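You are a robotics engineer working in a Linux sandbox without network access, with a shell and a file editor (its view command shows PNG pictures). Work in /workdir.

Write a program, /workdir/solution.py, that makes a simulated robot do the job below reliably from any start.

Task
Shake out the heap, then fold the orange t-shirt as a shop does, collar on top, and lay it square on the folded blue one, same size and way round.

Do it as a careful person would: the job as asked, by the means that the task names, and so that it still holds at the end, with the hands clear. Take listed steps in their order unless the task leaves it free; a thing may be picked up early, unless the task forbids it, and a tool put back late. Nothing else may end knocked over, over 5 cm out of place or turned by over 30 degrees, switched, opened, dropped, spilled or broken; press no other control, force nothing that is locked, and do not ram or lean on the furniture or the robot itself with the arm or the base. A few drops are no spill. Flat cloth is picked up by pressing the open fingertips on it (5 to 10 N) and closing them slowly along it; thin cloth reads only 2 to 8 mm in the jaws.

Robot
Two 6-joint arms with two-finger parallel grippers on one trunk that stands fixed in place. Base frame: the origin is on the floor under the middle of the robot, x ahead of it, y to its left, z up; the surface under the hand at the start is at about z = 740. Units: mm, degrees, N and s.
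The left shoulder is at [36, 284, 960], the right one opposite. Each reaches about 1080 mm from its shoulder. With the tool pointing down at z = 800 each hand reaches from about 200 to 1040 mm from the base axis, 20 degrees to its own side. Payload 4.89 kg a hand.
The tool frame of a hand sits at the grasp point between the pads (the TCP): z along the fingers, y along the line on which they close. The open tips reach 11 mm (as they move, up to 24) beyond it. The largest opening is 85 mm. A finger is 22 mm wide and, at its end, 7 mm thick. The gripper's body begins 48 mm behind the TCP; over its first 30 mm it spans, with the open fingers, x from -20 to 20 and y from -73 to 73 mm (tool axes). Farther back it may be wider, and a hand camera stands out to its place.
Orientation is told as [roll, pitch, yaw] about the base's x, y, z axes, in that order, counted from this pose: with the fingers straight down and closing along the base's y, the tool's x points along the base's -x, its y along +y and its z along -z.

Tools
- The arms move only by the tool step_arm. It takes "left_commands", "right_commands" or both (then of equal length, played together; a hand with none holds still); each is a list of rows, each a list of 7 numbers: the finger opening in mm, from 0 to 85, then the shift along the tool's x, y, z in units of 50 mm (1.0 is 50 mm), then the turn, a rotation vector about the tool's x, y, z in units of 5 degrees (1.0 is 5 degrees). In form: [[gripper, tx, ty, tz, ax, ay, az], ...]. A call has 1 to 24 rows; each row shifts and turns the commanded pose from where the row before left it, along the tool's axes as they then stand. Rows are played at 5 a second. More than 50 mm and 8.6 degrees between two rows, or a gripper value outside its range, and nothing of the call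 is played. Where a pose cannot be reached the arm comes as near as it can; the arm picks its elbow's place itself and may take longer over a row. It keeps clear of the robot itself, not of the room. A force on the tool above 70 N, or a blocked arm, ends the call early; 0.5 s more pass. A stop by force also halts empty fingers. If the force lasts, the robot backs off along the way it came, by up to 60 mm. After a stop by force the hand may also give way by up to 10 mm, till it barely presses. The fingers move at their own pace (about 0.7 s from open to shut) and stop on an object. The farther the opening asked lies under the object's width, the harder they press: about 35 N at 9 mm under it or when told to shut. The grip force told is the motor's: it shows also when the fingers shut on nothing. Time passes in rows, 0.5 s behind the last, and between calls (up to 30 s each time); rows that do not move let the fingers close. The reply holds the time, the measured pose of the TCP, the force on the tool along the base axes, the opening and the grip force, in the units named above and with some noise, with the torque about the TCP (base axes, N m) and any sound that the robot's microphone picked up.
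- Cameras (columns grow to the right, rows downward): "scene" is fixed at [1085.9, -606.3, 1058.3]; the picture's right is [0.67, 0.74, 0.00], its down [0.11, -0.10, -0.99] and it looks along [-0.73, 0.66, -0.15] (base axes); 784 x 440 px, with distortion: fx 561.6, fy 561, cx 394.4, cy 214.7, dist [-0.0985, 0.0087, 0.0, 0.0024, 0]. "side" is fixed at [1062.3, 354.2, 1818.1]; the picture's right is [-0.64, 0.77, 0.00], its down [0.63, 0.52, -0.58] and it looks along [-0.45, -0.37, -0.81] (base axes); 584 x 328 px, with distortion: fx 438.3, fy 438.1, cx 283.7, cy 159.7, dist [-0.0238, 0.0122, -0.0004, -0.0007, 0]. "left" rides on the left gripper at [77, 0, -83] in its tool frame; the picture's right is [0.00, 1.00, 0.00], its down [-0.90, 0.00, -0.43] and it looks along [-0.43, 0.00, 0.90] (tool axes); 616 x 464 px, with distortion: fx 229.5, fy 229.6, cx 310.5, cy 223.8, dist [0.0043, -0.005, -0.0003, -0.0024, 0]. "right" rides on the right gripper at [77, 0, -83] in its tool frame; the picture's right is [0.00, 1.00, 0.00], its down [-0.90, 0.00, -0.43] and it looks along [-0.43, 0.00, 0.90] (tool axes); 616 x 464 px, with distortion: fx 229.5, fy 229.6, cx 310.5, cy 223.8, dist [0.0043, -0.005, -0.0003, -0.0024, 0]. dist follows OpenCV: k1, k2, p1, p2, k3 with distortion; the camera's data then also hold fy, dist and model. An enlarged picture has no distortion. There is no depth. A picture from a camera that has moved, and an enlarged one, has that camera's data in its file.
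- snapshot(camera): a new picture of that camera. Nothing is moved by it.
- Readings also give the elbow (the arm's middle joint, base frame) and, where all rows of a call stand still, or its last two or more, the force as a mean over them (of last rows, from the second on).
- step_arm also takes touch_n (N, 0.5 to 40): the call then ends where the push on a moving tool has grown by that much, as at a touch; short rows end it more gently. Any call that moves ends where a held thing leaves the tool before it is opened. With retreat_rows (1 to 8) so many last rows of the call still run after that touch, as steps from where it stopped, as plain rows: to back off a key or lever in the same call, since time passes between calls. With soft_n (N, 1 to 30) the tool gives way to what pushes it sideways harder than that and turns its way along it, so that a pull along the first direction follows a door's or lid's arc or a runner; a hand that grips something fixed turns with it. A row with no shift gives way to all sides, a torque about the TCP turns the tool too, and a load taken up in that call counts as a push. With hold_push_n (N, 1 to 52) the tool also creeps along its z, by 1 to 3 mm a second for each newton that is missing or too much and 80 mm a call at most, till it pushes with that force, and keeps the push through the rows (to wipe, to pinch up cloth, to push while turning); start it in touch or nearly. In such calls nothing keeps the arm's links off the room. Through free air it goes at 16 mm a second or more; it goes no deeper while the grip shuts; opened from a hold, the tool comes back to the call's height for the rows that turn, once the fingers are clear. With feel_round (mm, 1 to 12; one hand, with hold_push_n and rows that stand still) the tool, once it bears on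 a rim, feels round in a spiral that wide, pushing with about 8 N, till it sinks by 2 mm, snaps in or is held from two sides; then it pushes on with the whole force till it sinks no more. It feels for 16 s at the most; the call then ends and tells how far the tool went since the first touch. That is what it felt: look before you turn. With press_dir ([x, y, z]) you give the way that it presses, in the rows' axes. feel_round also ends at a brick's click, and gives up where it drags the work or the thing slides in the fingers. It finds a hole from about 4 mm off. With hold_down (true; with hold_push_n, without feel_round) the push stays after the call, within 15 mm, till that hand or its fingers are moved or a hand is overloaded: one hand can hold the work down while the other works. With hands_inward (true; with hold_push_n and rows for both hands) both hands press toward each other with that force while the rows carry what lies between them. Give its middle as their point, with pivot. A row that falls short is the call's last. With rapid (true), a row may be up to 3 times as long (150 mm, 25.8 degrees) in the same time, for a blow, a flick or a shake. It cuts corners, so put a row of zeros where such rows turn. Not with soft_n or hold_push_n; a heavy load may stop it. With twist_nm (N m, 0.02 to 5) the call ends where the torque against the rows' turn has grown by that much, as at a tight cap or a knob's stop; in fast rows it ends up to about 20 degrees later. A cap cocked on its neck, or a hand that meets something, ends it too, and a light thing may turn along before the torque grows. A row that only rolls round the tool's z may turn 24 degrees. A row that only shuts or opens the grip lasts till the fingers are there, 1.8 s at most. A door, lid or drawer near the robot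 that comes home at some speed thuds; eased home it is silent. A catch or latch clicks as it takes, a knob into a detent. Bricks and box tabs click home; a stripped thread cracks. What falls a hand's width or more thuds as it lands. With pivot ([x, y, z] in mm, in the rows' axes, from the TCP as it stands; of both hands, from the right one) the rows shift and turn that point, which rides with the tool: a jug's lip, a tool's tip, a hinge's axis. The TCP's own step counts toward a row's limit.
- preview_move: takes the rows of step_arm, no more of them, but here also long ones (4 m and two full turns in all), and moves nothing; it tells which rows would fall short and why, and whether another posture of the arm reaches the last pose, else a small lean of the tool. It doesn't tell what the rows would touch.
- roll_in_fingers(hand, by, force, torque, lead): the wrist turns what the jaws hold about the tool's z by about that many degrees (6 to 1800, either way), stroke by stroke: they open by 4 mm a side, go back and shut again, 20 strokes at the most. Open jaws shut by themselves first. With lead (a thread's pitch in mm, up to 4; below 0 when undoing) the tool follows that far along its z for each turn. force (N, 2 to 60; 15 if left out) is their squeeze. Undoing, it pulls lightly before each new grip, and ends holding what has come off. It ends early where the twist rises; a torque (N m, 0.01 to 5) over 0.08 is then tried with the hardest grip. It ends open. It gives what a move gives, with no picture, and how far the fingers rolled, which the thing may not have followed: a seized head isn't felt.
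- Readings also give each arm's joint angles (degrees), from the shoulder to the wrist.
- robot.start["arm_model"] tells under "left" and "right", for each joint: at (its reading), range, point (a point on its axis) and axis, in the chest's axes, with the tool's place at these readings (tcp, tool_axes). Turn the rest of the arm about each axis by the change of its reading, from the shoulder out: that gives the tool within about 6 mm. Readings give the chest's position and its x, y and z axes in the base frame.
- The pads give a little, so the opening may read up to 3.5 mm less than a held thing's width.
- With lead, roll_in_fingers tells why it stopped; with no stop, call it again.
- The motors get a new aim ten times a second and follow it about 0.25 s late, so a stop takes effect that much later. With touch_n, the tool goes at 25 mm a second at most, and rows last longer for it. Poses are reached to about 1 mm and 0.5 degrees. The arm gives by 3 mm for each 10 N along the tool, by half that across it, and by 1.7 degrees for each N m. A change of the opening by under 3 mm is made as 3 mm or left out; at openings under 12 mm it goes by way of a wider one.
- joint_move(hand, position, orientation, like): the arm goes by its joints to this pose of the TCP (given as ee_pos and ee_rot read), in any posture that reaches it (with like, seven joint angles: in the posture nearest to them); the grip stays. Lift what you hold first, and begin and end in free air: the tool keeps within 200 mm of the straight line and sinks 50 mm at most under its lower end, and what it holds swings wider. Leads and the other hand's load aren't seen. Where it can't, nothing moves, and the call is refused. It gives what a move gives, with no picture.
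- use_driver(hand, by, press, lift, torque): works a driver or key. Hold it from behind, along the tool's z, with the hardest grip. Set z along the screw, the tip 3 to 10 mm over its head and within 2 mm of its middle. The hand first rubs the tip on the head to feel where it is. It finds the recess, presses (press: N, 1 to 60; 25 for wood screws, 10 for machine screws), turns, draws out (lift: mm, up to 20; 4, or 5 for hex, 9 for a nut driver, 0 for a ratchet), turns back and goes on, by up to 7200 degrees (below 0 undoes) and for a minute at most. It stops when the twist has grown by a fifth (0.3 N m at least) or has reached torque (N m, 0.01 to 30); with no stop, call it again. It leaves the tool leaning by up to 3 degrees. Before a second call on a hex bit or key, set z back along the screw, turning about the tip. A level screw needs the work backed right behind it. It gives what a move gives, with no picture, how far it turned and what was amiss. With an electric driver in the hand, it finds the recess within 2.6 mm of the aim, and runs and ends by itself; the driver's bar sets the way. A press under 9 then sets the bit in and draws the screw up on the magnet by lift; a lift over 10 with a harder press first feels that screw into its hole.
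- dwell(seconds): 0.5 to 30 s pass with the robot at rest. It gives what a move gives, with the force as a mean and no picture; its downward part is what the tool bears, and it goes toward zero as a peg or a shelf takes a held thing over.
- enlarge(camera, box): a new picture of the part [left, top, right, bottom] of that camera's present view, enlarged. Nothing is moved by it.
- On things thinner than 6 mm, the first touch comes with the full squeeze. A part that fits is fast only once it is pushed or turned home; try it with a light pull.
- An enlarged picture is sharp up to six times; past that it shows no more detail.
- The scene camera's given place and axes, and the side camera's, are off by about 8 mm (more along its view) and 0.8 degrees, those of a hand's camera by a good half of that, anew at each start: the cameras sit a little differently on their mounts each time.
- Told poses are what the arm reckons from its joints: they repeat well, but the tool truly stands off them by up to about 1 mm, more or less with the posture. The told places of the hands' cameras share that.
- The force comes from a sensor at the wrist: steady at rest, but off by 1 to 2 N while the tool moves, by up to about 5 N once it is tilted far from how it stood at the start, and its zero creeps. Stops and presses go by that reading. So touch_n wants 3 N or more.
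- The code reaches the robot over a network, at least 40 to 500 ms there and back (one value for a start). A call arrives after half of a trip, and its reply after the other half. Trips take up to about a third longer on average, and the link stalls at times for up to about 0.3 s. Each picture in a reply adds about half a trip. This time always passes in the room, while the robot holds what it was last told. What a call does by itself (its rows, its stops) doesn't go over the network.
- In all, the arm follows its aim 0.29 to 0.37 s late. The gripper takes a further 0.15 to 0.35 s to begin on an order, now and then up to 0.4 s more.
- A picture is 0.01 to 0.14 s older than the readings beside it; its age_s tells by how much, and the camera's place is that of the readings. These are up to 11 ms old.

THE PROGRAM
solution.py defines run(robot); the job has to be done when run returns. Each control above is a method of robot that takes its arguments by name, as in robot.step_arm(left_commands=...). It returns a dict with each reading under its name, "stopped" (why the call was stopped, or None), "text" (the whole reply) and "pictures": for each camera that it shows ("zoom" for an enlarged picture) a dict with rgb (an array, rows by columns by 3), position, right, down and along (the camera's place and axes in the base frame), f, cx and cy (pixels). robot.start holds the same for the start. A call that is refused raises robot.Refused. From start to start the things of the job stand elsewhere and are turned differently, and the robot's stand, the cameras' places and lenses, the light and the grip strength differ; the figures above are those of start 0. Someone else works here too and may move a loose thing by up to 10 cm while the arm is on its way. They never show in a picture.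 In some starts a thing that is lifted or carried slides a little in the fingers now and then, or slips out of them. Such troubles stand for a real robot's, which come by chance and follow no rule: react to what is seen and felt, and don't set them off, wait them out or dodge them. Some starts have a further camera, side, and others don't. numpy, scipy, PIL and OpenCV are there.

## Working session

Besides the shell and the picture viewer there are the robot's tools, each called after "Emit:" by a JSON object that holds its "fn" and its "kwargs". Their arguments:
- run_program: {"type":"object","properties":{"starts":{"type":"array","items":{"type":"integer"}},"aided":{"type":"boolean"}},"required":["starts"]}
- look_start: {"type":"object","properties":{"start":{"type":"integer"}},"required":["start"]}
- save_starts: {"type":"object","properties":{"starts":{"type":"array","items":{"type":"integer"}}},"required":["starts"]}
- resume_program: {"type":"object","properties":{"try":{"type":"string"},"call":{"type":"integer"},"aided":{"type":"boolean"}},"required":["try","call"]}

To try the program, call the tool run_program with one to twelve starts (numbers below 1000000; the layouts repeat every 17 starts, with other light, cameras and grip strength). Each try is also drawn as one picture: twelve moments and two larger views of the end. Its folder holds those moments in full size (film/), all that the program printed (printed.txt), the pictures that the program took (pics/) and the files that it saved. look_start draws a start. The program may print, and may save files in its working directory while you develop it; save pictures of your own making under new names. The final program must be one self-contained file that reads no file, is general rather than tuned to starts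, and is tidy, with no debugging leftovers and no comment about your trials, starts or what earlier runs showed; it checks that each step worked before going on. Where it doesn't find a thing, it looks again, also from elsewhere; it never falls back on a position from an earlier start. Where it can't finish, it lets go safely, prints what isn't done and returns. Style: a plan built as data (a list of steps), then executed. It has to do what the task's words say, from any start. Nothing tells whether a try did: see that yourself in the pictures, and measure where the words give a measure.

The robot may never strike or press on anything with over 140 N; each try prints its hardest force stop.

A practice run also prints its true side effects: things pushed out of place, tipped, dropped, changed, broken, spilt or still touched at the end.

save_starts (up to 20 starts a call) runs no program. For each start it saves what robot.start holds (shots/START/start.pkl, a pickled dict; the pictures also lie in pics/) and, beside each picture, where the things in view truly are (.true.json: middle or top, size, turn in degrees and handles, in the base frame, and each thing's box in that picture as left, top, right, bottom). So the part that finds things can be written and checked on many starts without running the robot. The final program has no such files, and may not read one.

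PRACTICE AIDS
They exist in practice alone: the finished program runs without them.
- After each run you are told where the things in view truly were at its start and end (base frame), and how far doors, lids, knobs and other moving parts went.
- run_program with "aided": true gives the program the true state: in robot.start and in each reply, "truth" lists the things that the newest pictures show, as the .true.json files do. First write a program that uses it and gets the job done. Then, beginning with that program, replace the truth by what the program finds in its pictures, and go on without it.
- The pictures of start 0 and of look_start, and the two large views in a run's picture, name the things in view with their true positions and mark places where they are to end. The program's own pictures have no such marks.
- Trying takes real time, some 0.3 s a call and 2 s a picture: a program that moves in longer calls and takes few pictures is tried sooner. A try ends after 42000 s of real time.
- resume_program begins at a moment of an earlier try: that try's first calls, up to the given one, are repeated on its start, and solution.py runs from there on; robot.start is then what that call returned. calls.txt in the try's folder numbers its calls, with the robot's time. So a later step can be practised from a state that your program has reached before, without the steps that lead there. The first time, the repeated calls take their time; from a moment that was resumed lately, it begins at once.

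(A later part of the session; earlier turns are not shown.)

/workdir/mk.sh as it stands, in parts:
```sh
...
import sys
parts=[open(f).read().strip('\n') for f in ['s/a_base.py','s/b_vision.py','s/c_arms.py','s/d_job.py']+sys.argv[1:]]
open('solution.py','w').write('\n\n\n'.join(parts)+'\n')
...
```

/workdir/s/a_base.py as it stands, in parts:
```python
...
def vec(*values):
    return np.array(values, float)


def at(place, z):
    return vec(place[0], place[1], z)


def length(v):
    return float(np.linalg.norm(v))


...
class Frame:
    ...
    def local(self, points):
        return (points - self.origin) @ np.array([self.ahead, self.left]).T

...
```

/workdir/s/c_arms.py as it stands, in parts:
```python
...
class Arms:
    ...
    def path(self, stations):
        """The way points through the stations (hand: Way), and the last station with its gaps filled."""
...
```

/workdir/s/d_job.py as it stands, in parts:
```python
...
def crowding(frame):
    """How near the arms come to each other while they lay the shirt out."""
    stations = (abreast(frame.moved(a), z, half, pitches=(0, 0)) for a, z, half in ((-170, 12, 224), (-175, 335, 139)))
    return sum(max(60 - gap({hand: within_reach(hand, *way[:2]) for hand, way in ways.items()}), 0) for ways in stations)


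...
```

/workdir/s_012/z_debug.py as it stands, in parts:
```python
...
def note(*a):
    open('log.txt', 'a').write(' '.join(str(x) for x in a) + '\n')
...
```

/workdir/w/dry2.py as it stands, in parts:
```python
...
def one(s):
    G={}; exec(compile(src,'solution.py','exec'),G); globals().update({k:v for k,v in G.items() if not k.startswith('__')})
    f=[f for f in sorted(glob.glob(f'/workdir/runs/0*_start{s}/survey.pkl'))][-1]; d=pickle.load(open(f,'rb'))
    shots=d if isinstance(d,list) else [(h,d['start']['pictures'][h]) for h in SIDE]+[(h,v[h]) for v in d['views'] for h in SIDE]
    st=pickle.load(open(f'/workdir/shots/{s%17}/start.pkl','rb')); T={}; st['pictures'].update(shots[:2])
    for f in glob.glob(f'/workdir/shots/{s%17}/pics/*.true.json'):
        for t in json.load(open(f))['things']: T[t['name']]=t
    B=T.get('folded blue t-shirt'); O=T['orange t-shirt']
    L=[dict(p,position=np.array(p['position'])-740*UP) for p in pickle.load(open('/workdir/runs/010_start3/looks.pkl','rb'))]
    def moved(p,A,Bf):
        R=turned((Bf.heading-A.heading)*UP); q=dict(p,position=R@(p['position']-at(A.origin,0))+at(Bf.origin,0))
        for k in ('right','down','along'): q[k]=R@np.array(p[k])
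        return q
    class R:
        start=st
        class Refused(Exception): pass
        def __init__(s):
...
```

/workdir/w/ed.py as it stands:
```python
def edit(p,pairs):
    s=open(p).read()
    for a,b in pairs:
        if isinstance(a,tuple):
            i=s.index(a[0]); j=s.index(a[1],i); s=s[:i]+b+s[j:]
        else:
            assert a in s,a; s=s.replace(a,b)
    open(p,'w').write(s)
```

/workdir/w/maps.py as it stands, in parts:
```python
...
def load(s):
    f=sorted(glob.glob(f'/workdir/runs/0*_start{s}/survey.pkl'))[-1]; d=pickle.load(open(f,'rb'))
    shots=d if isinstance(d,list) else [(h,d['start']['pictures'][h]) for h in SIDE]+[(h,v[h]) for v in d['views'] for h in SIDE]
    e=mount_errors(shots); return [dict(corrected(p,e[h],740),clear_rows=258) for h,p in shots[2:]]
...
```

```bash
cd /workdir && python - <<'E'
exec(open('w/ed.py').read())
edit('s/d_job.py',[('((-170, 12, 224), (-175, 335, 139))','((-170, 170, 232), (-175, 335, 139))')])
import json,glob
K={}
for s in (15,32,13,30,4,21):
    d=sorted(glob.glob(f'/workdir/runs/0*_start{s}'))[-1]; K[s]=json.load(open(d+'/pics/000_scene.json'))
print({s:(k.get('f'),k.get('fx'),k['position']) for s,k in K.items()})
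open('s/x2.py','w').write('KEYS = '+repr({s:k['position'] for s,k in K.items()})+'''
import os
_places, _grips, _run, _fold = side_places, side_grips, run, fold_over
#       order, hem shift, sleeve shift (a, b)
VAR = {15: ('sleeve', 14, (0, 0)), 32: ('hem', 0, (0, 0)), 13: ('sleeve', 28, (0, 0)), 30: ('hem', -20, (-15, 0)), 4: ('sleeve', 14, (15, -20)), 21: None}
V = None
def side_places(job, side):
    p = _places(job, side)
    return dict(reversed(p.items())) if V and V[0] == 'hem' else p
def side_grips(job, places):
    if V and job.axis.local(next(iter(places.values())))[1] < 0:
        places = dict([next(iter(places.items()))])
    parts, grips = _grips(job, places); job.parts = parts; note('   parts', parts, {h: (job.axis.local(g.place).round(), round(g.yaw), g.pitch) for h, g in grips.items()})
    return parts, grips
def fold_over(job, landings, **k):
    if V and len(landings) == 1:
        for h in landings:
            a, b = (V[1], 0) if job.parts[h] == 'hem' else V[2]
            landings[h] = landings[h] + at(a * job.axis.ahead + b * job.axis.left, 0)
    _fold(job, landings, **k)
TAUT = 0
MOST_SETBACKS = 0
def run(robot):
    global V
    key = min(KEYS, key=lambda s: length(vec(*KEYS[s]) - robot.start['pictures']['scene']['position'])); V = VAR[key]
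    note('KEY', key, V, os.getcwd(), os.path.exists('/workdir/runs'))
    _run(robot)
''')
E
./mk.sh; python w/dry2.py 15 13 4 2>&1 | cut -c1-600;  ./mk.sh s/z_debug.py s/x2.py; python -c "import solution"
```

```text
{15: (561.6, None, [917.1, -901.0, 1114.8]), 32: (561.6, None, [769.6, 444.3, 1114.0]), 13: (561.6, None, [1083.9, -685.7, 1086.7]), 30: (561.6, None, [1186.4, -521.6, 1153.3]), 4: (561.6, None, [1372.6, -86.6, 1103.3]), 21: (561.6, None, [157.8, -577.9, 1205.4])}
15
  heap [ 689. -357.] [688.0, -353.0, 772.0] work [ 700. -340.] 45 awk 101
    2 {'right': (739, 1, 0)}    4 {'left': (852, -179, 0), 'right': (457, 1, 0)}    5 {'left': (934, -91, 14), 'right': (856, 89, 14)}    5 {'left': (924, -92, 6), 'right': (692, 88, 16)}The shirt lies on the pile: 245 by 201 mm, its edges within 15 mm.
  done 142 59 cpu 5 {(5, 47): (1, (58, 470, 807)), (5, 48): (1, (58, 470, 807))}
13
  heap [ 683. -183.] [679.0, -181.0, 772.0] work [ 680. -290.] 45 awk 71
    2 {'right': (711, 1, 0)}    4 {'left': (806, -179, 0), 'right': (461, 1, 0)}    5 {'left': (888, -91, 14), 'right': (849, 89, 14)}    5 {'left': (873, -92, 6), 'right': (678, 88, 16)}The shirt lies on the pile: 244 by 202 mm, its edges within 15 mm.
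  done 142 59 cpu 4 {}
4
  heap [783. -69.] [776.0, -64.0, 772.0] work [ 690. -190.] 45 awk 74
    2 {'left': (1040, 121, -36), 'right': (715, 1, 0)}    4 {'left': (761, -179, 0), 'right': (525, 1, 0)}    5 {'left': (843, -91, 14), 'right': (892, 89, 10)}    5 {'left': (809, -92, 6), 'right': (709, 88, 16)}The shirt lies on the pile: 245 by 201 mm, its edges within 15 mm.
  done 141 59 cpu 4 {(2, 26): (1, (119, 480, 735)), (2, 27): (3, (97, 415, 707)), (2, 28): (7, (86, 422, 732)), (3, 29): (1, (86, 465, 751))}
```

Emit:
{"fn": "run_program", "kwargs": {"starts": [15,32,13,30,4,21], "aided": true}}

```text
start 15: the program ran to its end; ended at 146 s after 70 calls; force stops 0; side effects: none; picture: runs/015_start15/film.png
truly, at the start (base frame, mm): orange t-shirt middle [688.0, -353.0, 772.0], its own corners (two of the hem, then the upper outer ends) [[611.0, -372.0, 741.0], [681.0, -351.0, 741.0], [755.0, -441.0, 741.0], [620.0, -288.0, 741.0]], the middle of its top edge [775.0, -360.0, 745.0], 21% lying open; folded blue t-shirt middle [469.0, -59.0, 779.0], turned -93.0 degrees; folded white t-shirt middle [479.0, -59.0, 758.0], turned -95.0 degrees; wicker mat middle [474.0, -55.0, 744.0], turned -94.0 degrees
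truly, at the end (base frame, mm): orange t-shirt middle [626.0, -120.0, 756.0], its own corners (two of the hem, then the upper outer ends) [[610.0, 105.0, 745.0], [759.0, 63.0, 754.0], [575.0, -170.0, 762.0], [604.0, -194.0, 762.0]], the middle of its top edge [524.0, -276.0, 742.0], 47% lying open
truly, parts that move: coffee mill crank turns from 0 (shut) to 360 (open) degrees: -0 at the start, -0 to -0 on the way, -0 at the end; grounds drawer slides from 0 (shut) to 85 (open) mm: 0 at the start, 0 to 0 on the way, 0 at the end; odds and ends drawer slides from 0 (shut) to 435 (open) mm: 0 at the start, 0 to 0 on the way, 0 at the end
fold in the near side: the shirt has shifted
Not done: shake out the heap, spread the shirt, lay it face down, fold in the far side, fold in the near side, fold up the hem, lay it on the pile, square it up

start 32: the program ran to its end; ended at 141 s after 70 calls; force stops 0; side effects: none; picture: runs/015_start32/film.png
truly, at the start (base frame, mm): orange t-shirt middle [688.0, -353.0, 772.0], its own corners (two of the hem, then the upper outer ends) [[611.0, -372.0, 741.0], [681.0, -351.0, 741.0], [755.0, -441.0, 741.0], [620.0, -288.0, 741.0]], the middle of its top edge [775.0, -360.0, 745.0], 21% lying open; folded blue t-shirt middle [469.0, -59.0, 779.0], turned -93.0 degrees; folded white t-shirt middle [479.0, -59.0, 758.0], turned -95.0 degrees; wicker mat middle [474.0, -55.0, 744.0], turned -94.0 degrees
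truly, at the end (base frame, mm): orange t-shirt middle [658.0, -182.0, 750.0], its own corners (two of the hem, then the upper outer ends) [[695.0, 73.0, 746.0], [779.0, -41.0, 759.0], [606.0, -239.0, 748.0], [577.0, -220.0, 762.0]], the middle of its top edge [544.0, -336.0, 742.0], 59% lying open
truly, parts that move: coffee mill crank turns from 0 (shut) to 360 (open) degrees: -0 at the start, -0 to -0 on the way, -0 at the end; grounds drawer slides from 0 (shut) to 85 (open) mm: 0 at the start, 0 to 0 on the way, 0 at the end; odds and ends drawer slides from 0 (shut) to 435 (open) mm: 0 at the start, 0 to 0 on the way, 0 at the end
fold in the near side: the shirt has shifted
Not done: shake out the heap, spread the shirt, lay it face down, fold in the far side, fold in the near side, fold up the hem, lay it on the pile, square it up

start 13: the program ran to its end; ended at 149 s after 68 calls; force stops 0; side effects: none; picture: runs/015_start13/film.png
truly, at the start (base frame, mm): orange t-shirt middle [679.0, -181.0, 772.0], its own corners (two of the hem, then the upper outer ends) [[602.0, -164.0, 741.0], [674.0, -176.0, 741.0], [700.0, -289.0, 741.0], [647.0, -92.0, 741.0]], the middle of its top edge [754.0, -225.0, 745.0], 20% lying open; folded blue t-shirt middle [536.0, 96.0, 779.0], turned -88.0 degrees; folded white t-shirt middle [547.0, 101.0, 758.0], turned -90.0 degrees; wicker mat middle [541.0, 100.0, 744.0], turned -89.0 degrees
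truly, at the end (base frame, mm): orange t-shirt middle [629.0, -177.0, 748.0], its own corners (two of the hem, then the upper outer ends) [[656.0, 67.0, 767.0], [792.0, -57.0, 755.0], [603.0, -222.0, 754.0], [532.0, -194.0, 757.0]], the middle of its top edge [523.0, -343.0, 742.0], 66% lying open
truly, parts that move: coffee mill crank turns from 0 (shut) to 360 (open) degrees: -0 at the start, -0 to -0 on the way, -0 at the end
fold in the near side: the shirt has shifted
Not done: shake out the heap, spread the shirt, lay it face down, fold in the far side, fold in the near side, fold up the hem, lay it on the pile, square it up

start 30: the program ran to its end; ended at 161 s after 68 calls; force stops 0; side effects: none; picture: runs/015_start30/film.png
truly, at the start (base frame, mm): orange t-shirt middle [679.0, -181.0, 772.0], its own corners (two of the hem, then the upper outer ends) [[602.0, -163.0, 741.0], [674.0, -175.0, 741.0], [700.0, -289.0, 741.0], [647.0, -92.0, 741.0]], the middle of its top edge [754.0, -225.0, 745.0], 20% lying open; folded blue t-shirt middle [536.0, 96.0, 779.0], turned -87.0 degrees; folded white t-shirt middle [547.0, 101.0, 758.0], turned -90.0 degrees; wicker mat middle [541.0, 101.0, 744.0], turned -89.0 degrees
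truly, at the end (base frame, mm): orange t-shirt middle [581.0, -171.0, 755.0], its own corners (two of the hem, then the upper outer ends) [[571.0, 40.0, 791.0], [702.0, -29.0, 760.0], [529.0, -267.0, 765.0], [514.0, -192.0, 772.0]], the middle of its top edge [453.0, -298.0, 751.0], 46% lying open
truly, parts that move: coffee mill crank turns from 0 (shut) to 360 (open) degrees: -0 at the start, -0 to -0 on the way, -0 at the end
fold in the near side: the cloth lies on the pile
Not done: shake out the heap, spread the shirt, lay it face down, fold in the far side, fold in the near side, fold up the hem, lay it on the pile, square it up

start 4: the program ran to its end; ended at 132 s after 70 calls; force stops 0; side effects: none; picture: runs/015_start4/film.png
truly, at the start (base frame, mm): orange t-shirt middle [776.0, -64.0, 772.0], its own corners (two of the hem, then the upper outer ends) [[698.0, -78.0, 741.0], [769.0, -62.0, 741.0], [836.0, -157.0, 741.0], [713.0, 6.0, 741.0]], the middle of its top edge [862.0, -77.0, 745.0], 20% lying open; folded blue t-shirt middle [581.0, 248.0, 779.0], turned -91.0 degrees; folded white t-shirt middle [591.0, 250.0, 758.0], turned -94.0 degrees; wicker mat middle [586.0, 252.0, 744.0], turned -92.0 degrees; coffee mill crank middle [1070.0, 496.0, 1023.0], turned to -0.0 degrees (shut 0.0, open 360.0)
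truly, at the end (base frame, mm): orange t-shirt middle [630.0, -39.0, 752.0], its own corners (two of the hem, then the upper outer ends) [[638.0, 185.0, 793.0], [767.0, 116.0, 763.0], [575.0, -103.0, 751.0], [605.0, -40.0, 779.0]], the middle of its top edge [512.0, -195.0, 742.0], 53% lying open
truly, parts that move: coffee mill crank turns from 0 (shut) to 360 (open) degrees: -0 at the start, -0 to -0 on the way, -0 at the end
fold in the near side: the shirt has shifted
Not done: shake out the heap, spread the shirt, lay it face down, fold in the far side, fold in the near side, fold up the hem, lay it on the pile, square it up

start 21: the program ran to its end; ended at 88 s after 42 calls; force stops 0; side effects: none; picture: runs/015_start21/film.png
truly, at the start (base frame, mm): orange t-shirt middle [776.0, -64.0, 772.0], its own corners (two of the hem, then the upper outer ends) [[698.0, -78.0, 741.0], [769.0, -61.0, 741.0], [836.0, -157.0, 741.0], [713.0, 6.0, 741.0]], the middle of its top edge [862.0, -77.0, 745.0], 20% lying open; folded blue t-shirt middle [581.0, 248.0, 779.0], turned -91.0 degrees; folded white t-shirt middle [591.0, 250.0, 758.0], turned -94.0 degrees; wicker mat middle [586.0, 252.0, 744.0], turned -92.0 degrees
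truly, at the end (base frame, mm): orange t-shirt middle [685.0, -174.0, 746.0], its own corners (two of the hem, then the upper outer ends) [[725.0, 58.0, 745.0], [954.0, -153.0, 748.0], [755.0, -388.0, 750.0], [511.0, -80.0, 741.0]], the middle of its top edge [537.0, -298.0, 744.0], 88% lying open
spread the shirt: the shirt does not lie flat
Not done: shake out the heap, spread the shirt, lay it face down, fold in the far side, fold in the near side, fold up the hem, lay it on the pile, square it up
```

```bash
cd /workdir; for s in 15 32 13 30 4 21; do grep "^KEY\|TROUBLE\|extent" runs/015_start$s/log.txt | cut -c1-170; done; python w/fin.py 015; cp w/o.jpg w/o2.jpg; python w/looks.py 015 220 2 9 0
```

```text
KEY 15 ('sleeve', 14, (0, 0)) /workdir/runs/015_start15 True
  extent [-425.    7.] [[-161.0, 158.0], [-160.0, 161.0], [-156.0, 163.0], [-235.0, 238.0], [-180.0, 189.0]]
  extent [-416.   28.] [[-83.0, 169.0], [-89.0, 167.0], [-94.0, 163.0], [-98.0, 238.0], [-97.0, 185.0]]
  TROUBLE Spoilt the shirt has shifted
KEY 32 ('hem', 0, (0, 0)) /workdir/runs/015_start32 True
  extent [-425.    0.] [[-159.0, 163.0], [-157.0, 166.0], [-153.0, 165.0], [-211.0, 243.0], [-177.0, 196.0]]
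  extent [-421.   11.] [[-98.0, 153.0], [-101.0, 158.0], [-99.0, 160.0], [-99.0, 247.0], [-94.0, 181.0]]
  TROUBLE Spoilt the shirt has shifted
KEY 13 ('sleeve', 28, (0, 0)) /workdir/runs/015_start13 True
  extent [-421.    3.] [[-158.0, 159.0], [-155.0, 161.0], [-154.0, 163.0], [-207.0, 246.0], [-170.0, 188.0]]
  extent [-402.   37.] [[-69.0, 176.0], [-82.0, 171.0], [-95.0, 164.0], [-99.0, 241.0], [-94.0, 169.0]]
  TROUBLE Spoilt the shirt has shifted
KEY 30 ('hem', -20, (-15, 0)) /workdir/runs/015_start30 True
  extent [-416.    9.] [[-164.0, 157.0], [-163.0, 157.0], [-161.0, 159.0], [-243.0, 202.0], [-184.0, 165.0]]
  extent [-416.   11.] [[-90.0, 152.0], [-84.0, 154.0], [-87.0, 157.0], [-92.0, 201.0], [-93.0, 163.0]]
  TROUBLE Spoilt the cloth lies on the pile
KEY 4 ('sleeve', 14, (15, -20)) /workdir/runs/015_start4 True
  extent [-430.   13.] [[-163.0, 161.0], [-157.0, 165.0], [-154.0, 168.0], [-225.0, 242.0], [-197.0, 191.0]]
  extent [-420.   22.] [[-88.0, 153.0], [-85.0, 158.0], [-102.0, 163.0], [-110.0, 239.0], [-107.0, 174.0]]
  TROUBLE Spoilt the shirt has shifted
KEY 21 None /workdir/runs/015_start21 True
  TROUBLE Spoilt the shirt does not lie flatTraceback (most recent call last):
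  File "/workdir/w/fin.py", line 36, in <module>
    cv2.imwrite('/workdir/w/o.jpg',np.hstack(cols)[:,:,::-1],[1,92])
                                   ~~~~~~~~~^^^^^^
    return _nx.concatenate(arrs, 1, dtype=dtype, casting=casting)
           ~~~~~~~~~~~~~~~^^^^^^^^^^^^^^^^^^^^^^^^^^^^^^^^^^^^^^^
ValueError: need at least one array to concatenate
```

View /workdir/w/o.jpg

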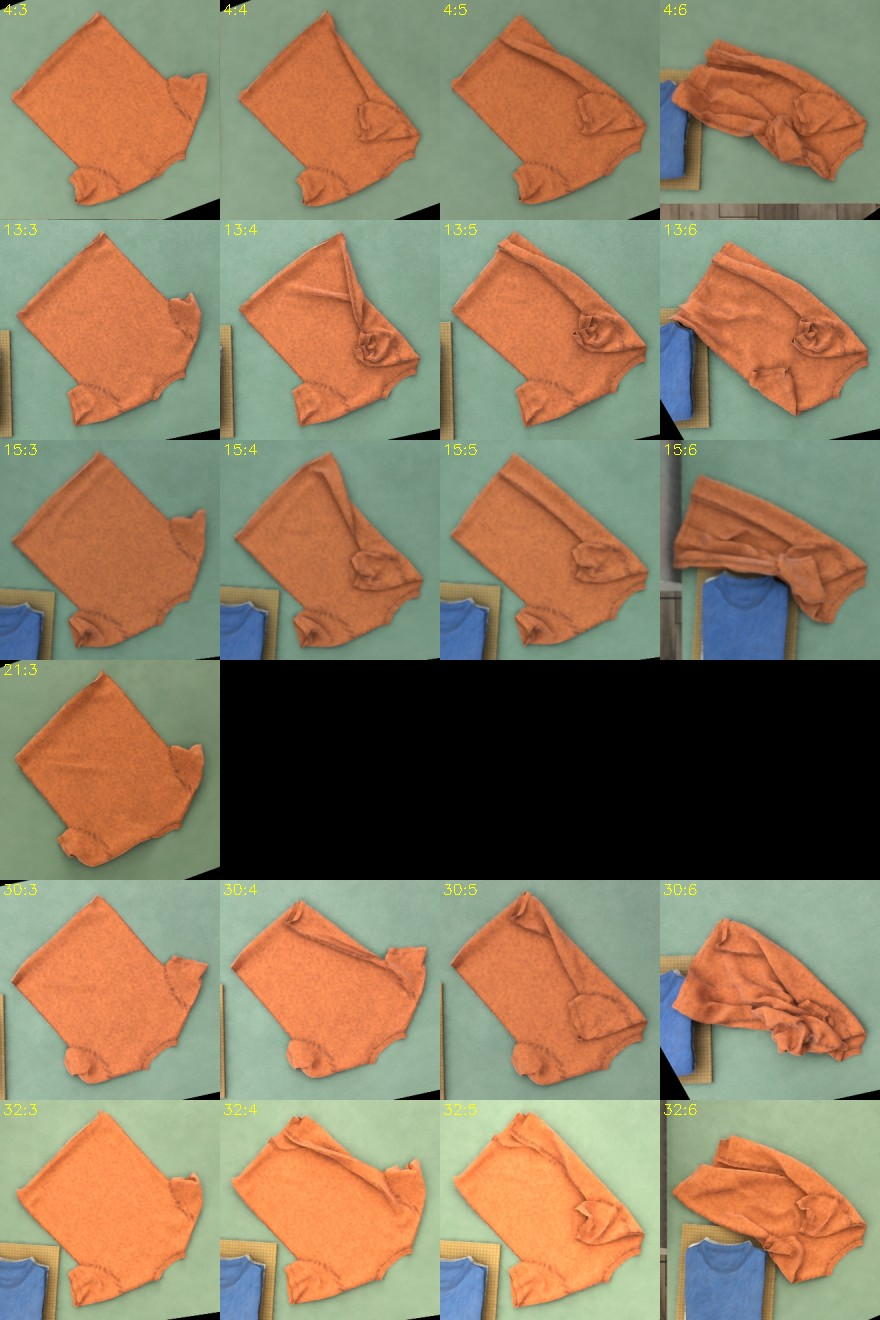

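```bash
cd /workdir && cat mk.sh && wc -l s/*.py && cat s/a_base.py
```

```text
#!/bin/bash
# mk.sh [extra files...]
cd /workdir; python - "$@" <<'P'
import sys
parts=[open(f).read().strip('\n') for f in ['s/a_base.py','s/b_vision.py','s/c_arms.py','s/d_job.py']+sys.argv[1:]]
open('solution.py','w').write('\n\n\n'.join(parts)+'\n')
P
  209 s/a_base.py
  231 s/b_vision.py
  258 s/c_arms.py
  516 s/d_job.py
    2 s/x0.py
   42 s/x1.py
   27 s/x2.py
   49 s/z_debug.py
   10 s/z_state.py
 1344 total
"""Shake out the orange t-shirt, fold it as a shop does and lay it square on the folded blue one.

The job is the list PLAN at the end of this file. Each step looks at the shirt, moves it with both
hands and checks the outcome. Lengths are in mm and angles in degrees; heights count from the table
top, and a hand's place is that of its shut finger tips.
"""
import contextlib
import functools
import itertools
import math
from collections import namedtuple

import cv2
import numpy as np
from scipy.optimize import least_squares
from scipy.spatial.transform import Rotation

# The robot
SIDE = {"left": 1, "right": -1}
SHOULDER = {hand: np.array([60.0, 420.0 * side, 220.0]) for hand, side in SIDE.items()}
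UPPER_ARM, FOREARM, WRIST_OFFSET, WRIST, HAND = 425.0, 392.0, 127.0, 100.0, 266.0
MOST_BENT, MOST_STRETCHED = 172.0, 808.0  # from the shoulder to the wrist
MOST_PITCH = 36  # beyond this, the camera under a pitched hand meets the table
TIPS = 24.0  # the shut tips beyond the TCP
LENS = np.array([77.0, 0.0, -83.0 - TIPS])  # a hand's camera from the tips, in tool axes
CLEAR_ROWS = 258  # further down, the fingers stand in a hand camera's picture
OPEN, SHUT, EMPTY = 85.0, 0.0, 0.8  # openings; cloth in the jaws reads more than EMPTY
SLOW, FAST = 48.0, 140.0  # a hand's way in one row
TABLE = 740.0  # the table's height over the floor, until it has been felt
WORKTOP = 180.0  # furniture beside the table may stand so much higher

# The shirt
HEM, LENGTH = 318.0, 425.0
SOFT_EDGE = 5.5  # a folded shirt is rounded, and shows so much smaller on each side than it is

UP = np.array([0.0, 0.0, 1.0])


class Missed(Exception):
    """A step could not take hold; the shirt lies as it did, so the step can be tried again."""


class Spoilt(Exception):
    """A step left the shirt in a state from which the job has to go back."""


class Slipped(Spoilt):
    """A hand has lost the cloth."""


# ---------------------------------------------------------------- geometry

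def vec(*values):
    return np.array(values, float)


def at(place, z):
    return vec(place[0], place[1], z)


def length(v):
    return float(np.linalg.norm(v))


def unit(v):
    return v / np.maximum(np.linalg.norm(v, axis=-1, keepdims=True), 1e-9)


def along(angle):
    return vec(math.cos(math.radians(angle)), math.sin(math.radians(angle)))


def heading(v):
    return math.degrees(math.atan2(v[1], v[0]))


def wrap(angle):
    return (angle + 180) % 360 - 180


def turned(rotation_vector):
    return cv2.Rodrigues(np.radians(rotation_vector))[0]


def turn_between(R, S):
    return Rotation.from_matrix(R.T @ S).as_rotvec(degrees=True)


def lean(R, toward, angle):
    """The tool R, leaned so that its fingers point toward a level direction."""
    return turned(angle * unit(vec(toward[1], -toward[0], 0))) @ R


def tool(yaw, pitch=0.0):
    """Fingers down, then pitched to point toward yaw; the jaws close across that direction."""
    return lean(turned(yaw * UP) @ np.diag([-1.0, 1.0, -1.0]), along(yaw), pitch)


class Frame:
    """Level axes: a runs along the heading, b to its left."""

    def __init__(self, origin, angle):
        self.origin, self.heading = np.array(origin[:2], float), wrap(angle)
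        self.ahead, self.left = along(angle), along(angle + 90)

    def point(self, a, b=0.0):
        return self.origin + a * self.ahead + b * self.left

    def local(self, points):
        return (points - self.origin) @ np.array([self.ahead, self.left]).T

    def moved(self, a=0.0, b=0.0, angle=0.0):
        return Frame(self.point(a, b), self.heading + angle)


# ---------------------------------------------------------------- what the arms can reach

def wrist_of(hand, p, R):
    """From the shoulder: the wrist's middle, its knuckle, and the normal of the arm's plane."""
    w = p - HAND * R[:, 2] - SHOULDER[hand]
    angle = math.atan2(w[1], w[0]) + SIDE[hand] * math.asin(min(WRIST_OFFSET / math.hypot(w[0], w[1]), 1))
    nx, ny = -math.sin(angle), math.cos(angle)
    x, y, z = R[:, 2]
    return w, w - WRIST * unit(vec(-z * ny, z * nx, x * ny - y * nx)), vec(nx, ny, 0)


def stretch(hand, p, R):
    _, knuckle, normal = wrist_of(hand, p, R)
    return length(knuckle + SIDE[hand] * WRIST_OFFSET * normal)


def reaches(hand, p, R):
    w, knuckle, _ = wrist_of(hand, p, R)
    within_last_joint = unit(w - knuckle) @ R[:, 0] < math.cos(math.radians(12))
    return within_last_joint and MOST_BENT <= stretch(hand, p, R) <= MOST_STRETCHED


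def within_reach(hand, p, R):
    """The pose itself if the arm is long enough for it; else leaned outward, and at last drawn in."""
    outward = unit(at(p - SHOULDER[hand], 0))
    best = (np.inf, R)
    for angle in range(66):
        S = lean(R, outward, angle)
        excess = stretch(hand, p, S) - MOST_STRETCHED
        if excess <= 0:
            return p, S
        best = min(best, (excess, S), key=lambda option: option[0])
    return p - best[0] * outward, best[1]


def arm_spheres(hand, p, R):
    w, knuckle, normal = wrist_of(hand, p, R)
    inward, ahead = -SIDE[hand] * normal, np.cross(normal, UP)
    end = knuckle - WRIST_OFFSET * inward
    d = length(end)
    bend = math.acos(np.clip((UPPER_ARM ** 2 + d * d - FOREARM ** 2) / (2 * UPPER_ARM * d), -1, 1))
    rise = math.atan2(end[2], end @ ahead) + bend
    elbow = UPPER_ARM * (math.cos(rise) * ahead + math.sin(rise) * UP)
    lens = p + R @ LENS - SHOULDER[hand]
    links = [(138 * inward, elbow + 138 * inward, 60), (elbow, end, 48), (end - 20 * inward, knuckle, 52),
             (knuckle, w, 52), (w, w + 190 * R[:, 2], 48), (lens, lens, 35)]
    middles = np.vstack([np.linspace(a, b, 6) for a, b, _ in links])
    return SHOULDER[hand] + middles, np.repeat([radius for _, _, radius in links], 6)


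def gap(poses):
    """The least room between the two arms."""
    if len(poses) < 2:
        return np.inf
    (p, r), (q, s) = (arm_spheres(hand, *poses[hand][:2]) for hand in SIDE)
    return float((np.linalg.norm(p[:, None] - q, axis=2) - r[:, None] - s).min())


def clears(hand, p, R, on_table):
    """Whether forearm and wrist are over the table wherever they come lower than a worktop."""
    middles, radii = (values[6:24] for values in arm_spheres(hand, p, R))
    return ((middles[:, 2] - radii > WORKTOP) | (on_table(middles[:, :2]) > radii)).all()


Grip = namedtuple("Grip", "place yaw pitch")


def pinch_grips(wishes, on_table):
    """The grips nearest to the wished ones (hand: Grip) that the arms can take together, or None.

    The tool is only turned and pitched, so that both finger tips stay at one height."""
    def pose(grip):
        return at(grip.place, 0), tool(grip.yaw, grip.pitch)

    changes = sorted(itertools.product(range(-90, 91, 15), range(-48, 37, 4)),
                     key=lambda change: math.hypot(change[0] / 2.5, change[1]))
    for apart in (0, 8, 16, 24):
        grips = {}
        for hand, (place, yaw, pitch) in wishes.items():
            options = (Grip(place, yaw + turn, min(pitch + apart + more, MOST_PITCH)) for turn, more in changes)
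            grips[hand] = next((g for g in options if reaches(hand, *pose(g)) and clears(hand, *pose(g), on_table)), None)
        if any(grip is None for grip in grips.values()):
            return None
        if gap({hand: pose(grip) for hand, grip in grips.items()}) > 32:
            return grips
    return None


def facing(places, pitch=0.0):
    """Wishes for two hands at these places: the jaws close across the line between them."""
    yaw = heading(places["right"] - places["left"])
    return {"left": Grip(places["left"], yaw, pitch), "right": Grip(places["right"], yaw + 180, pitch)}
```

```bash
cd /workdir && cat s/c_arms.py
```

```text
# ---------------------------------------------------------------- the arms

# A point on a hand's way; what is None stays as it was. The stride is the way made in one row.
Way = namedtuple("Way", "place R opening stride", defaults=(None, None, None, SLOW))
REST = {}


def both(way):
    return dict.fromkeys(SIDE, way)


def parked(hand):
    return Way(vec(420, 600 * SIDE[hand], 420), tool(0), OPEN, FAST)


def abreast(frame, z, half, opening=None, stride=SLOW, pitches=None):
    """The hands to both sides of a frame's origin, their jaws closing along its heading.

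    Unless pitches are given, they stand as upright as the room between the arms allows."""
    def station(pitches):
        return {hand: Way(at(frame.point(0, side * half), z), tool(frame.heading - 90 * side, pitch), opening, stride)
                for (hand, side), pitch in zip(SIDE.items(), pitches)}

    def room_enough(ways):
        return min(gap({hand: within_reach(hand, way.place, way.R) for hand, way in ways.items()}), 42)

    return station(pitches) if pitches else max((station((p, p)) for p in range(0, 31, 6)), key=room_enough)


def misreach(hand, way):
    """By how much the arm is too short or too long for a way point."""
    s = stretch(hand, way.place, way.R)
    return abs(np.clip(s, MOST_BENT, MOST_STRETCHED - 4) - s)


def close_abreast(frame, z, half, wished):
    """The pitches nearest to the wished ones with which two hands close together reach and keep clear."""
    def poses(pitches):
        return abreast(frame, z, half, pitches=pitches)

    def within(hand):
        misfit = {pitch: misreach(hand, poses((pitch, pitch))[hand]) for pitch in range(-20, MOST_PITCH + 1, 2)}
        return [pitch for pitch in misfit if misfit[pitch] == min(misfit.values())]

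    options = sorted(itertools.product(*map(within, SIDE)), key=lambda pitches: length(vec(*pitches) - wished))
    return next((pitches for pitches in options if gap(poses(pitches)) > 38), max(options, key=sum))


def tip_setback(opening):
    """How far the open finger tips stand behind the place where they shut."""
    return 57.0 - math.sqrt(57.0 ** 2 - (opening / 2 - 6) ** 2)


class Arms:
    def __init__(self, robot):
        self.robot, self.reading, self.table = robot, robot.start, TABLE
        self.holding = set()
        self.aim = {hand: Way(*self.pose(hand), OPEN) for hand in SIDE}
        self.wished = {hand: self.aim[hand].R for hand in SIDE}

    def pose(self, hand):
        turn = Rotation.from_euler("xyz", self.reading[hand + "_ee_rot"], degrees=True)
        R = turn.as_matrix() @ tool(0)
        return vec(*self.reading[hand + "_ee_pos"]) + TIPS * R[:, 2] - self.table * UP, R

    def take_bearings(self):
        self.aim = {hand: Way(*self.pose(hand), self.aim[hand].opening) for hand in SIDE}

    def place(self, hand):
        return self.aim[hand].place

    def rows(self, start, end):
        """One row of step_arm, from one way point to the next."""
        shift = end.place - TIPS * end.R[:, 2] - start.place + TIPS * start.R[:, 2]
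        return [float(v) for v in (end.opening, *(shift @ start.R / 50), *(turn_between(start.R, end.R) / 5))]

    def leg(self, begin, start, end, stride, rapid):
        """The way points from start to end, so close together that each makes a row."""
        def between(hand, share):
            (p, R, _, _), (q, S, opening, _) = start[hand], end[hand]
            return Way(*within_reach(hand, p + share * (q - p), R @ turned(share * turn_between(R, S))), opening)

        def short(row):
            return length(row[1:4]) * 50 <= stride and length(row[4:]) * 5 <= (25 if rapid else 8.4)

        fewest = max(length(end[hand].place - start[hand].place) for hand in SIDE) // stride
        for count in range(max(int(fewest), 1), 80):
            points = [{hand: between(hand, k / count) for hand in SIDE} for k in range(1, count + 1)]
            if all(short(self.rows(a[hand], b[hand])) for a, b in zip([begin] + points, points) for hand in SIDE):
                return points
        raise Spoilt("the arms have no smooth way there")

    def path(self, stations):
        """The way points through the stations (hand: Way), and the last station with its gaps filled."""
        rapid = any(way.stride > SLOW for station in stations for way in station.values())
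        points, now = [self.aim], {hand: self.aim[hand]._replace(R=self.wished[hand]) for hand in SIDE}
        for station in stations:
            then = {hand: Way(*(old if new is None else new for old, new in zip(now[hand], station.get(hand, Way()))))
                    for hand in SIDE}
            stride = min((way.stride for way in station.values()), default=SLOW)
            points += self.leg(points[-1], now, then, stride, rapid)
            now = then
        return points, now, rapid

    def move(self, *stations, **options):
        """Pass the stations in turn. True if a touch that was asked for ended the move."""
        points, last, rapid = self.path(stations)
        self.wished = {hand: last[hand].R for hand in SIDE}
        return any(self.play(points[first:first + 25], rapid=rapid, **options) for first in range(0, len(points) - 1, 24))

    def travel(self, ways):
        """Rise and go through free air; a hand without a way parks. Where the arms would meet, one goes first."""
        goal = {hand: ways.get(hand) or parked(hand) for hand in SIDE}
        routes = [[self.lift(170), *first, goal, REST] for first in [[]] + [[{hand: goal[hand]}] for hand in SIDE]]
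        self.move(*max(routes, key=lambda route: np.minimum([gap(ways) - 45 for ways in self.path(route)[0]], 0).sum()))

    def play(self, points, **options):
        commands = {hand + "_commands": [self.rows(a[hand], b[hand]) for a, b in zip(points, points[1:])]
                    for hand in SIDE}
        self.reading = self.robot.step_arm(**commands, **options)
        self.aim, stopped = points[-1], self.reading["stopped"]
        lost = {hand for hand in self.holding if self.reading[hand + "_grip_width"] < EMPTY}
        off = max(length(self.pose(hand)[0] - self.place(hand)) for hand in SIDE)
        if stopped or off > 15:
            self.take_bearings()
            self.wished = {hand: self.aim[hand].R for hand in SIDE}
        if lost:
            self.holding -= lost
            raise Slipped("the cloth slipped out of the fingers")
        if stopped and "touch_n" in options:
            return True
        if stopped or off > 15:
            raise Spoilt(f"the arms did not get there ({stopped or 'out of reach'})")
        return False

    def lift(self, z):
        return {hand: Way(at(self.place(hand), max(self.place(hand)[2], z)), stride=FAST) for hand in SIDE}

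    def feel(self, hand, grip, opening, start):
        """Lower a hand until it touches, and tell the height of what it touched."""
        R, setback = tool(grip.yaw, grip.pitch), tip_setback(opening)
        self.move({hand: Way(at(grip.place, start), R, opening, FAST)})
        if not self.move({hand: Way(at(grip.place, -45), stride=6)}, touch_n=6):
            raise Missed("the fingers found nothing to touch")
        felt = self.pose(hand)[0][2] + setback - 11 * abs(R[2, 0])
        self.move({hand: Way(at(grip.place, felt + 45))})
        return felt

    def hover(self, grips, opening):
        self.travel({hand: Way(at(g.place, 150), tool(g.yaw, g.pitch), opening, FAST) for hand, g in grips.items()})
        self.take_bearings()

    def pinch(self, grips, opening, floor):
        """From over the grips, press the open finger tips on the cloth and shut them along the level floor."""
        def station(z, jaws, stride=SLOW):
            return {hand: Way(at(g.place, floor + z + 8 * abs(tool(g.yaw, g.pitch)[2, 0])), None, jaws, stride)
                    for hand, g in grips.items()}

        self.move(station(60, opening), station(11, opening, 25), station(-tip_setback(opening), opening),
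                  station(0, SHUT), REST)
        if any(self.reading[hand + "_grip_width"] < EMPTY for hand in grips):
            self.move(station(0, opening), station(60, opening))
            raise Missed("the fingers shut on nothing")
        self.holding = set(grips)

    def release(self, *stations):
        self.holding = set()
        self.move(*stations)


# ---------------------------------------------------------------- the hands' cameras

SURVEY_POSES = [((480, 230, 490), -75, 0), ((400, 300, 410), 50, 0), ((560, 220, 510), 0, -8)]
SURVEY_SHIFTS = [(0, -60, 0), (90, 110, 0), (60, -220, 0)]


def view_pose(hand, middle, height):
    """The pose in which a hand's camera has a place in the middle of its clear rows, as steeply as it can."""
    yaw = heading(middle - SHOULDER[hand][:2])
    for back in range(0, 600, 15):
        R = tool(yaw, math.degrees(math.atan2(back, height)) - 7.5)
        p = at(middle - back * along(yaw), height) - R @ LENS
        if stretch(hand, p, R) <= MOST_STRETCHED - 18:
            break
    return p, R


class Eyes:
    def __init__(self, robot, arms):
        self.robot, self.arms = robot, arms
        self.errors, self.shots, self.surveys = None, [], 0

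    def right(self, hand, picture):
        return corrected(picture, self.errors[hand], self.arms.table)

    def snapshot(self, hand):
        return dict(self.robot.snapshot(camera=hand)["pictures"][hand], clear_rows=CLEAR_ROWS)

    def glance(self, hand, middle, half, z):
        """What a hand's camera shows of a place from where it is."""
        return TopView(self.right(hand, self.snapshot(hand)), middle, half, z)

    def survey(self):
        """Take pictures of the whole table, each time from somewhere else."""
        shift, self.shots = SURVEY_SHIFTS[self.surveys % len(SURVEY_SHIFTS)], []
        self.surveys += 1
        for place, yaw, pitch in SURVEY_POSES:
            self.arms.travel({hand: Way(vec(1, side, 1) * place + shift, tool(side * yaw, pitch), OPEN, FAST)
                              for hand, side in SIDE.items()})
            self.shots += [(hand, self.snapshot(hand)) for hand in SIDE]
        if self.errors is None:
            self.errors = mount_errors([(hand, self.robot.start["pictures"][hand]) for hand in SIDE] + self.shots)

    def maps(self, z):
        return [TopView(self.right(*shot), vec(700, -50), 850, z, cell=5.0) for shot in self.shots]

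    def pictures(self, middle, height, count=1):
        """Enlarged pictures of a place, the last one from right above and any others from beside that."""
        hand = min(SIDE, key=lambda hand: abs(length(middle - SHOULDER[hand][:2]) - 520))
        p, R = view_pose(hand, middle, height)
        taken = []
        for beside in range(count - 1, -1, -1):
            self.arms.travel({hand: Way(p + beside * 0.2 * height * R[:, 1], R, OPEN, FAST)})
            zoom = self.robot.enlarge(camera=hand, box=[136, 0, 480, CLEAR_ROWS])["pictures"]["zoom"]
            taken.append(self.right(hand, zoom))
        return taken

    def find(self, colour, z):
        """Where the survey shows the largest patch of a colour on the table."""
        maps = self.maps(z)
        patch = largest(morph(mostly(maps, colour) & table_top(self.maps(0)), cv2.MORPH_OPEN, 2))
        if not patch.any():
            raise Missed(f"no {colour} shirt is in view")
        return maps[0].places[patch].mean(0)

    def outline(self, colour, middle, height, z, measure=False):
        """The outline of a colour near a place, drawn at level z or, with measure, at the level that it lies on."""
        for attempt in range(4):
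            pictures = self.pictures(middle, height, 1 + measure)
            view = TopView(pictures[-1], middle, 0.6 * height, z)
            try:
                outline = Outline(view, getattr(view, colour))
            except Missed:
                self.survey()
                middle = self.find(colour, z)
                continue
            if outline.whole or attempt == 3:
                break
            middle, height = outline.middle, min(height + 90, 700)
        else:
            raise Missed(f"no {colour} shirt is in view")
        if measure:
            coarse = TopView(pictures[-1], outline.middle, 130, z, cell=1.5)
            levels = coarse.heights(pictures[0], np.arange(-10.0, 130, 2))
            view = TopView(pictures[-1], middle, 0.6 * height, np.median(levels[getattr(coarse, colour)]))
            outline = Outline(view, getattr(view, colour))
        return outline
```

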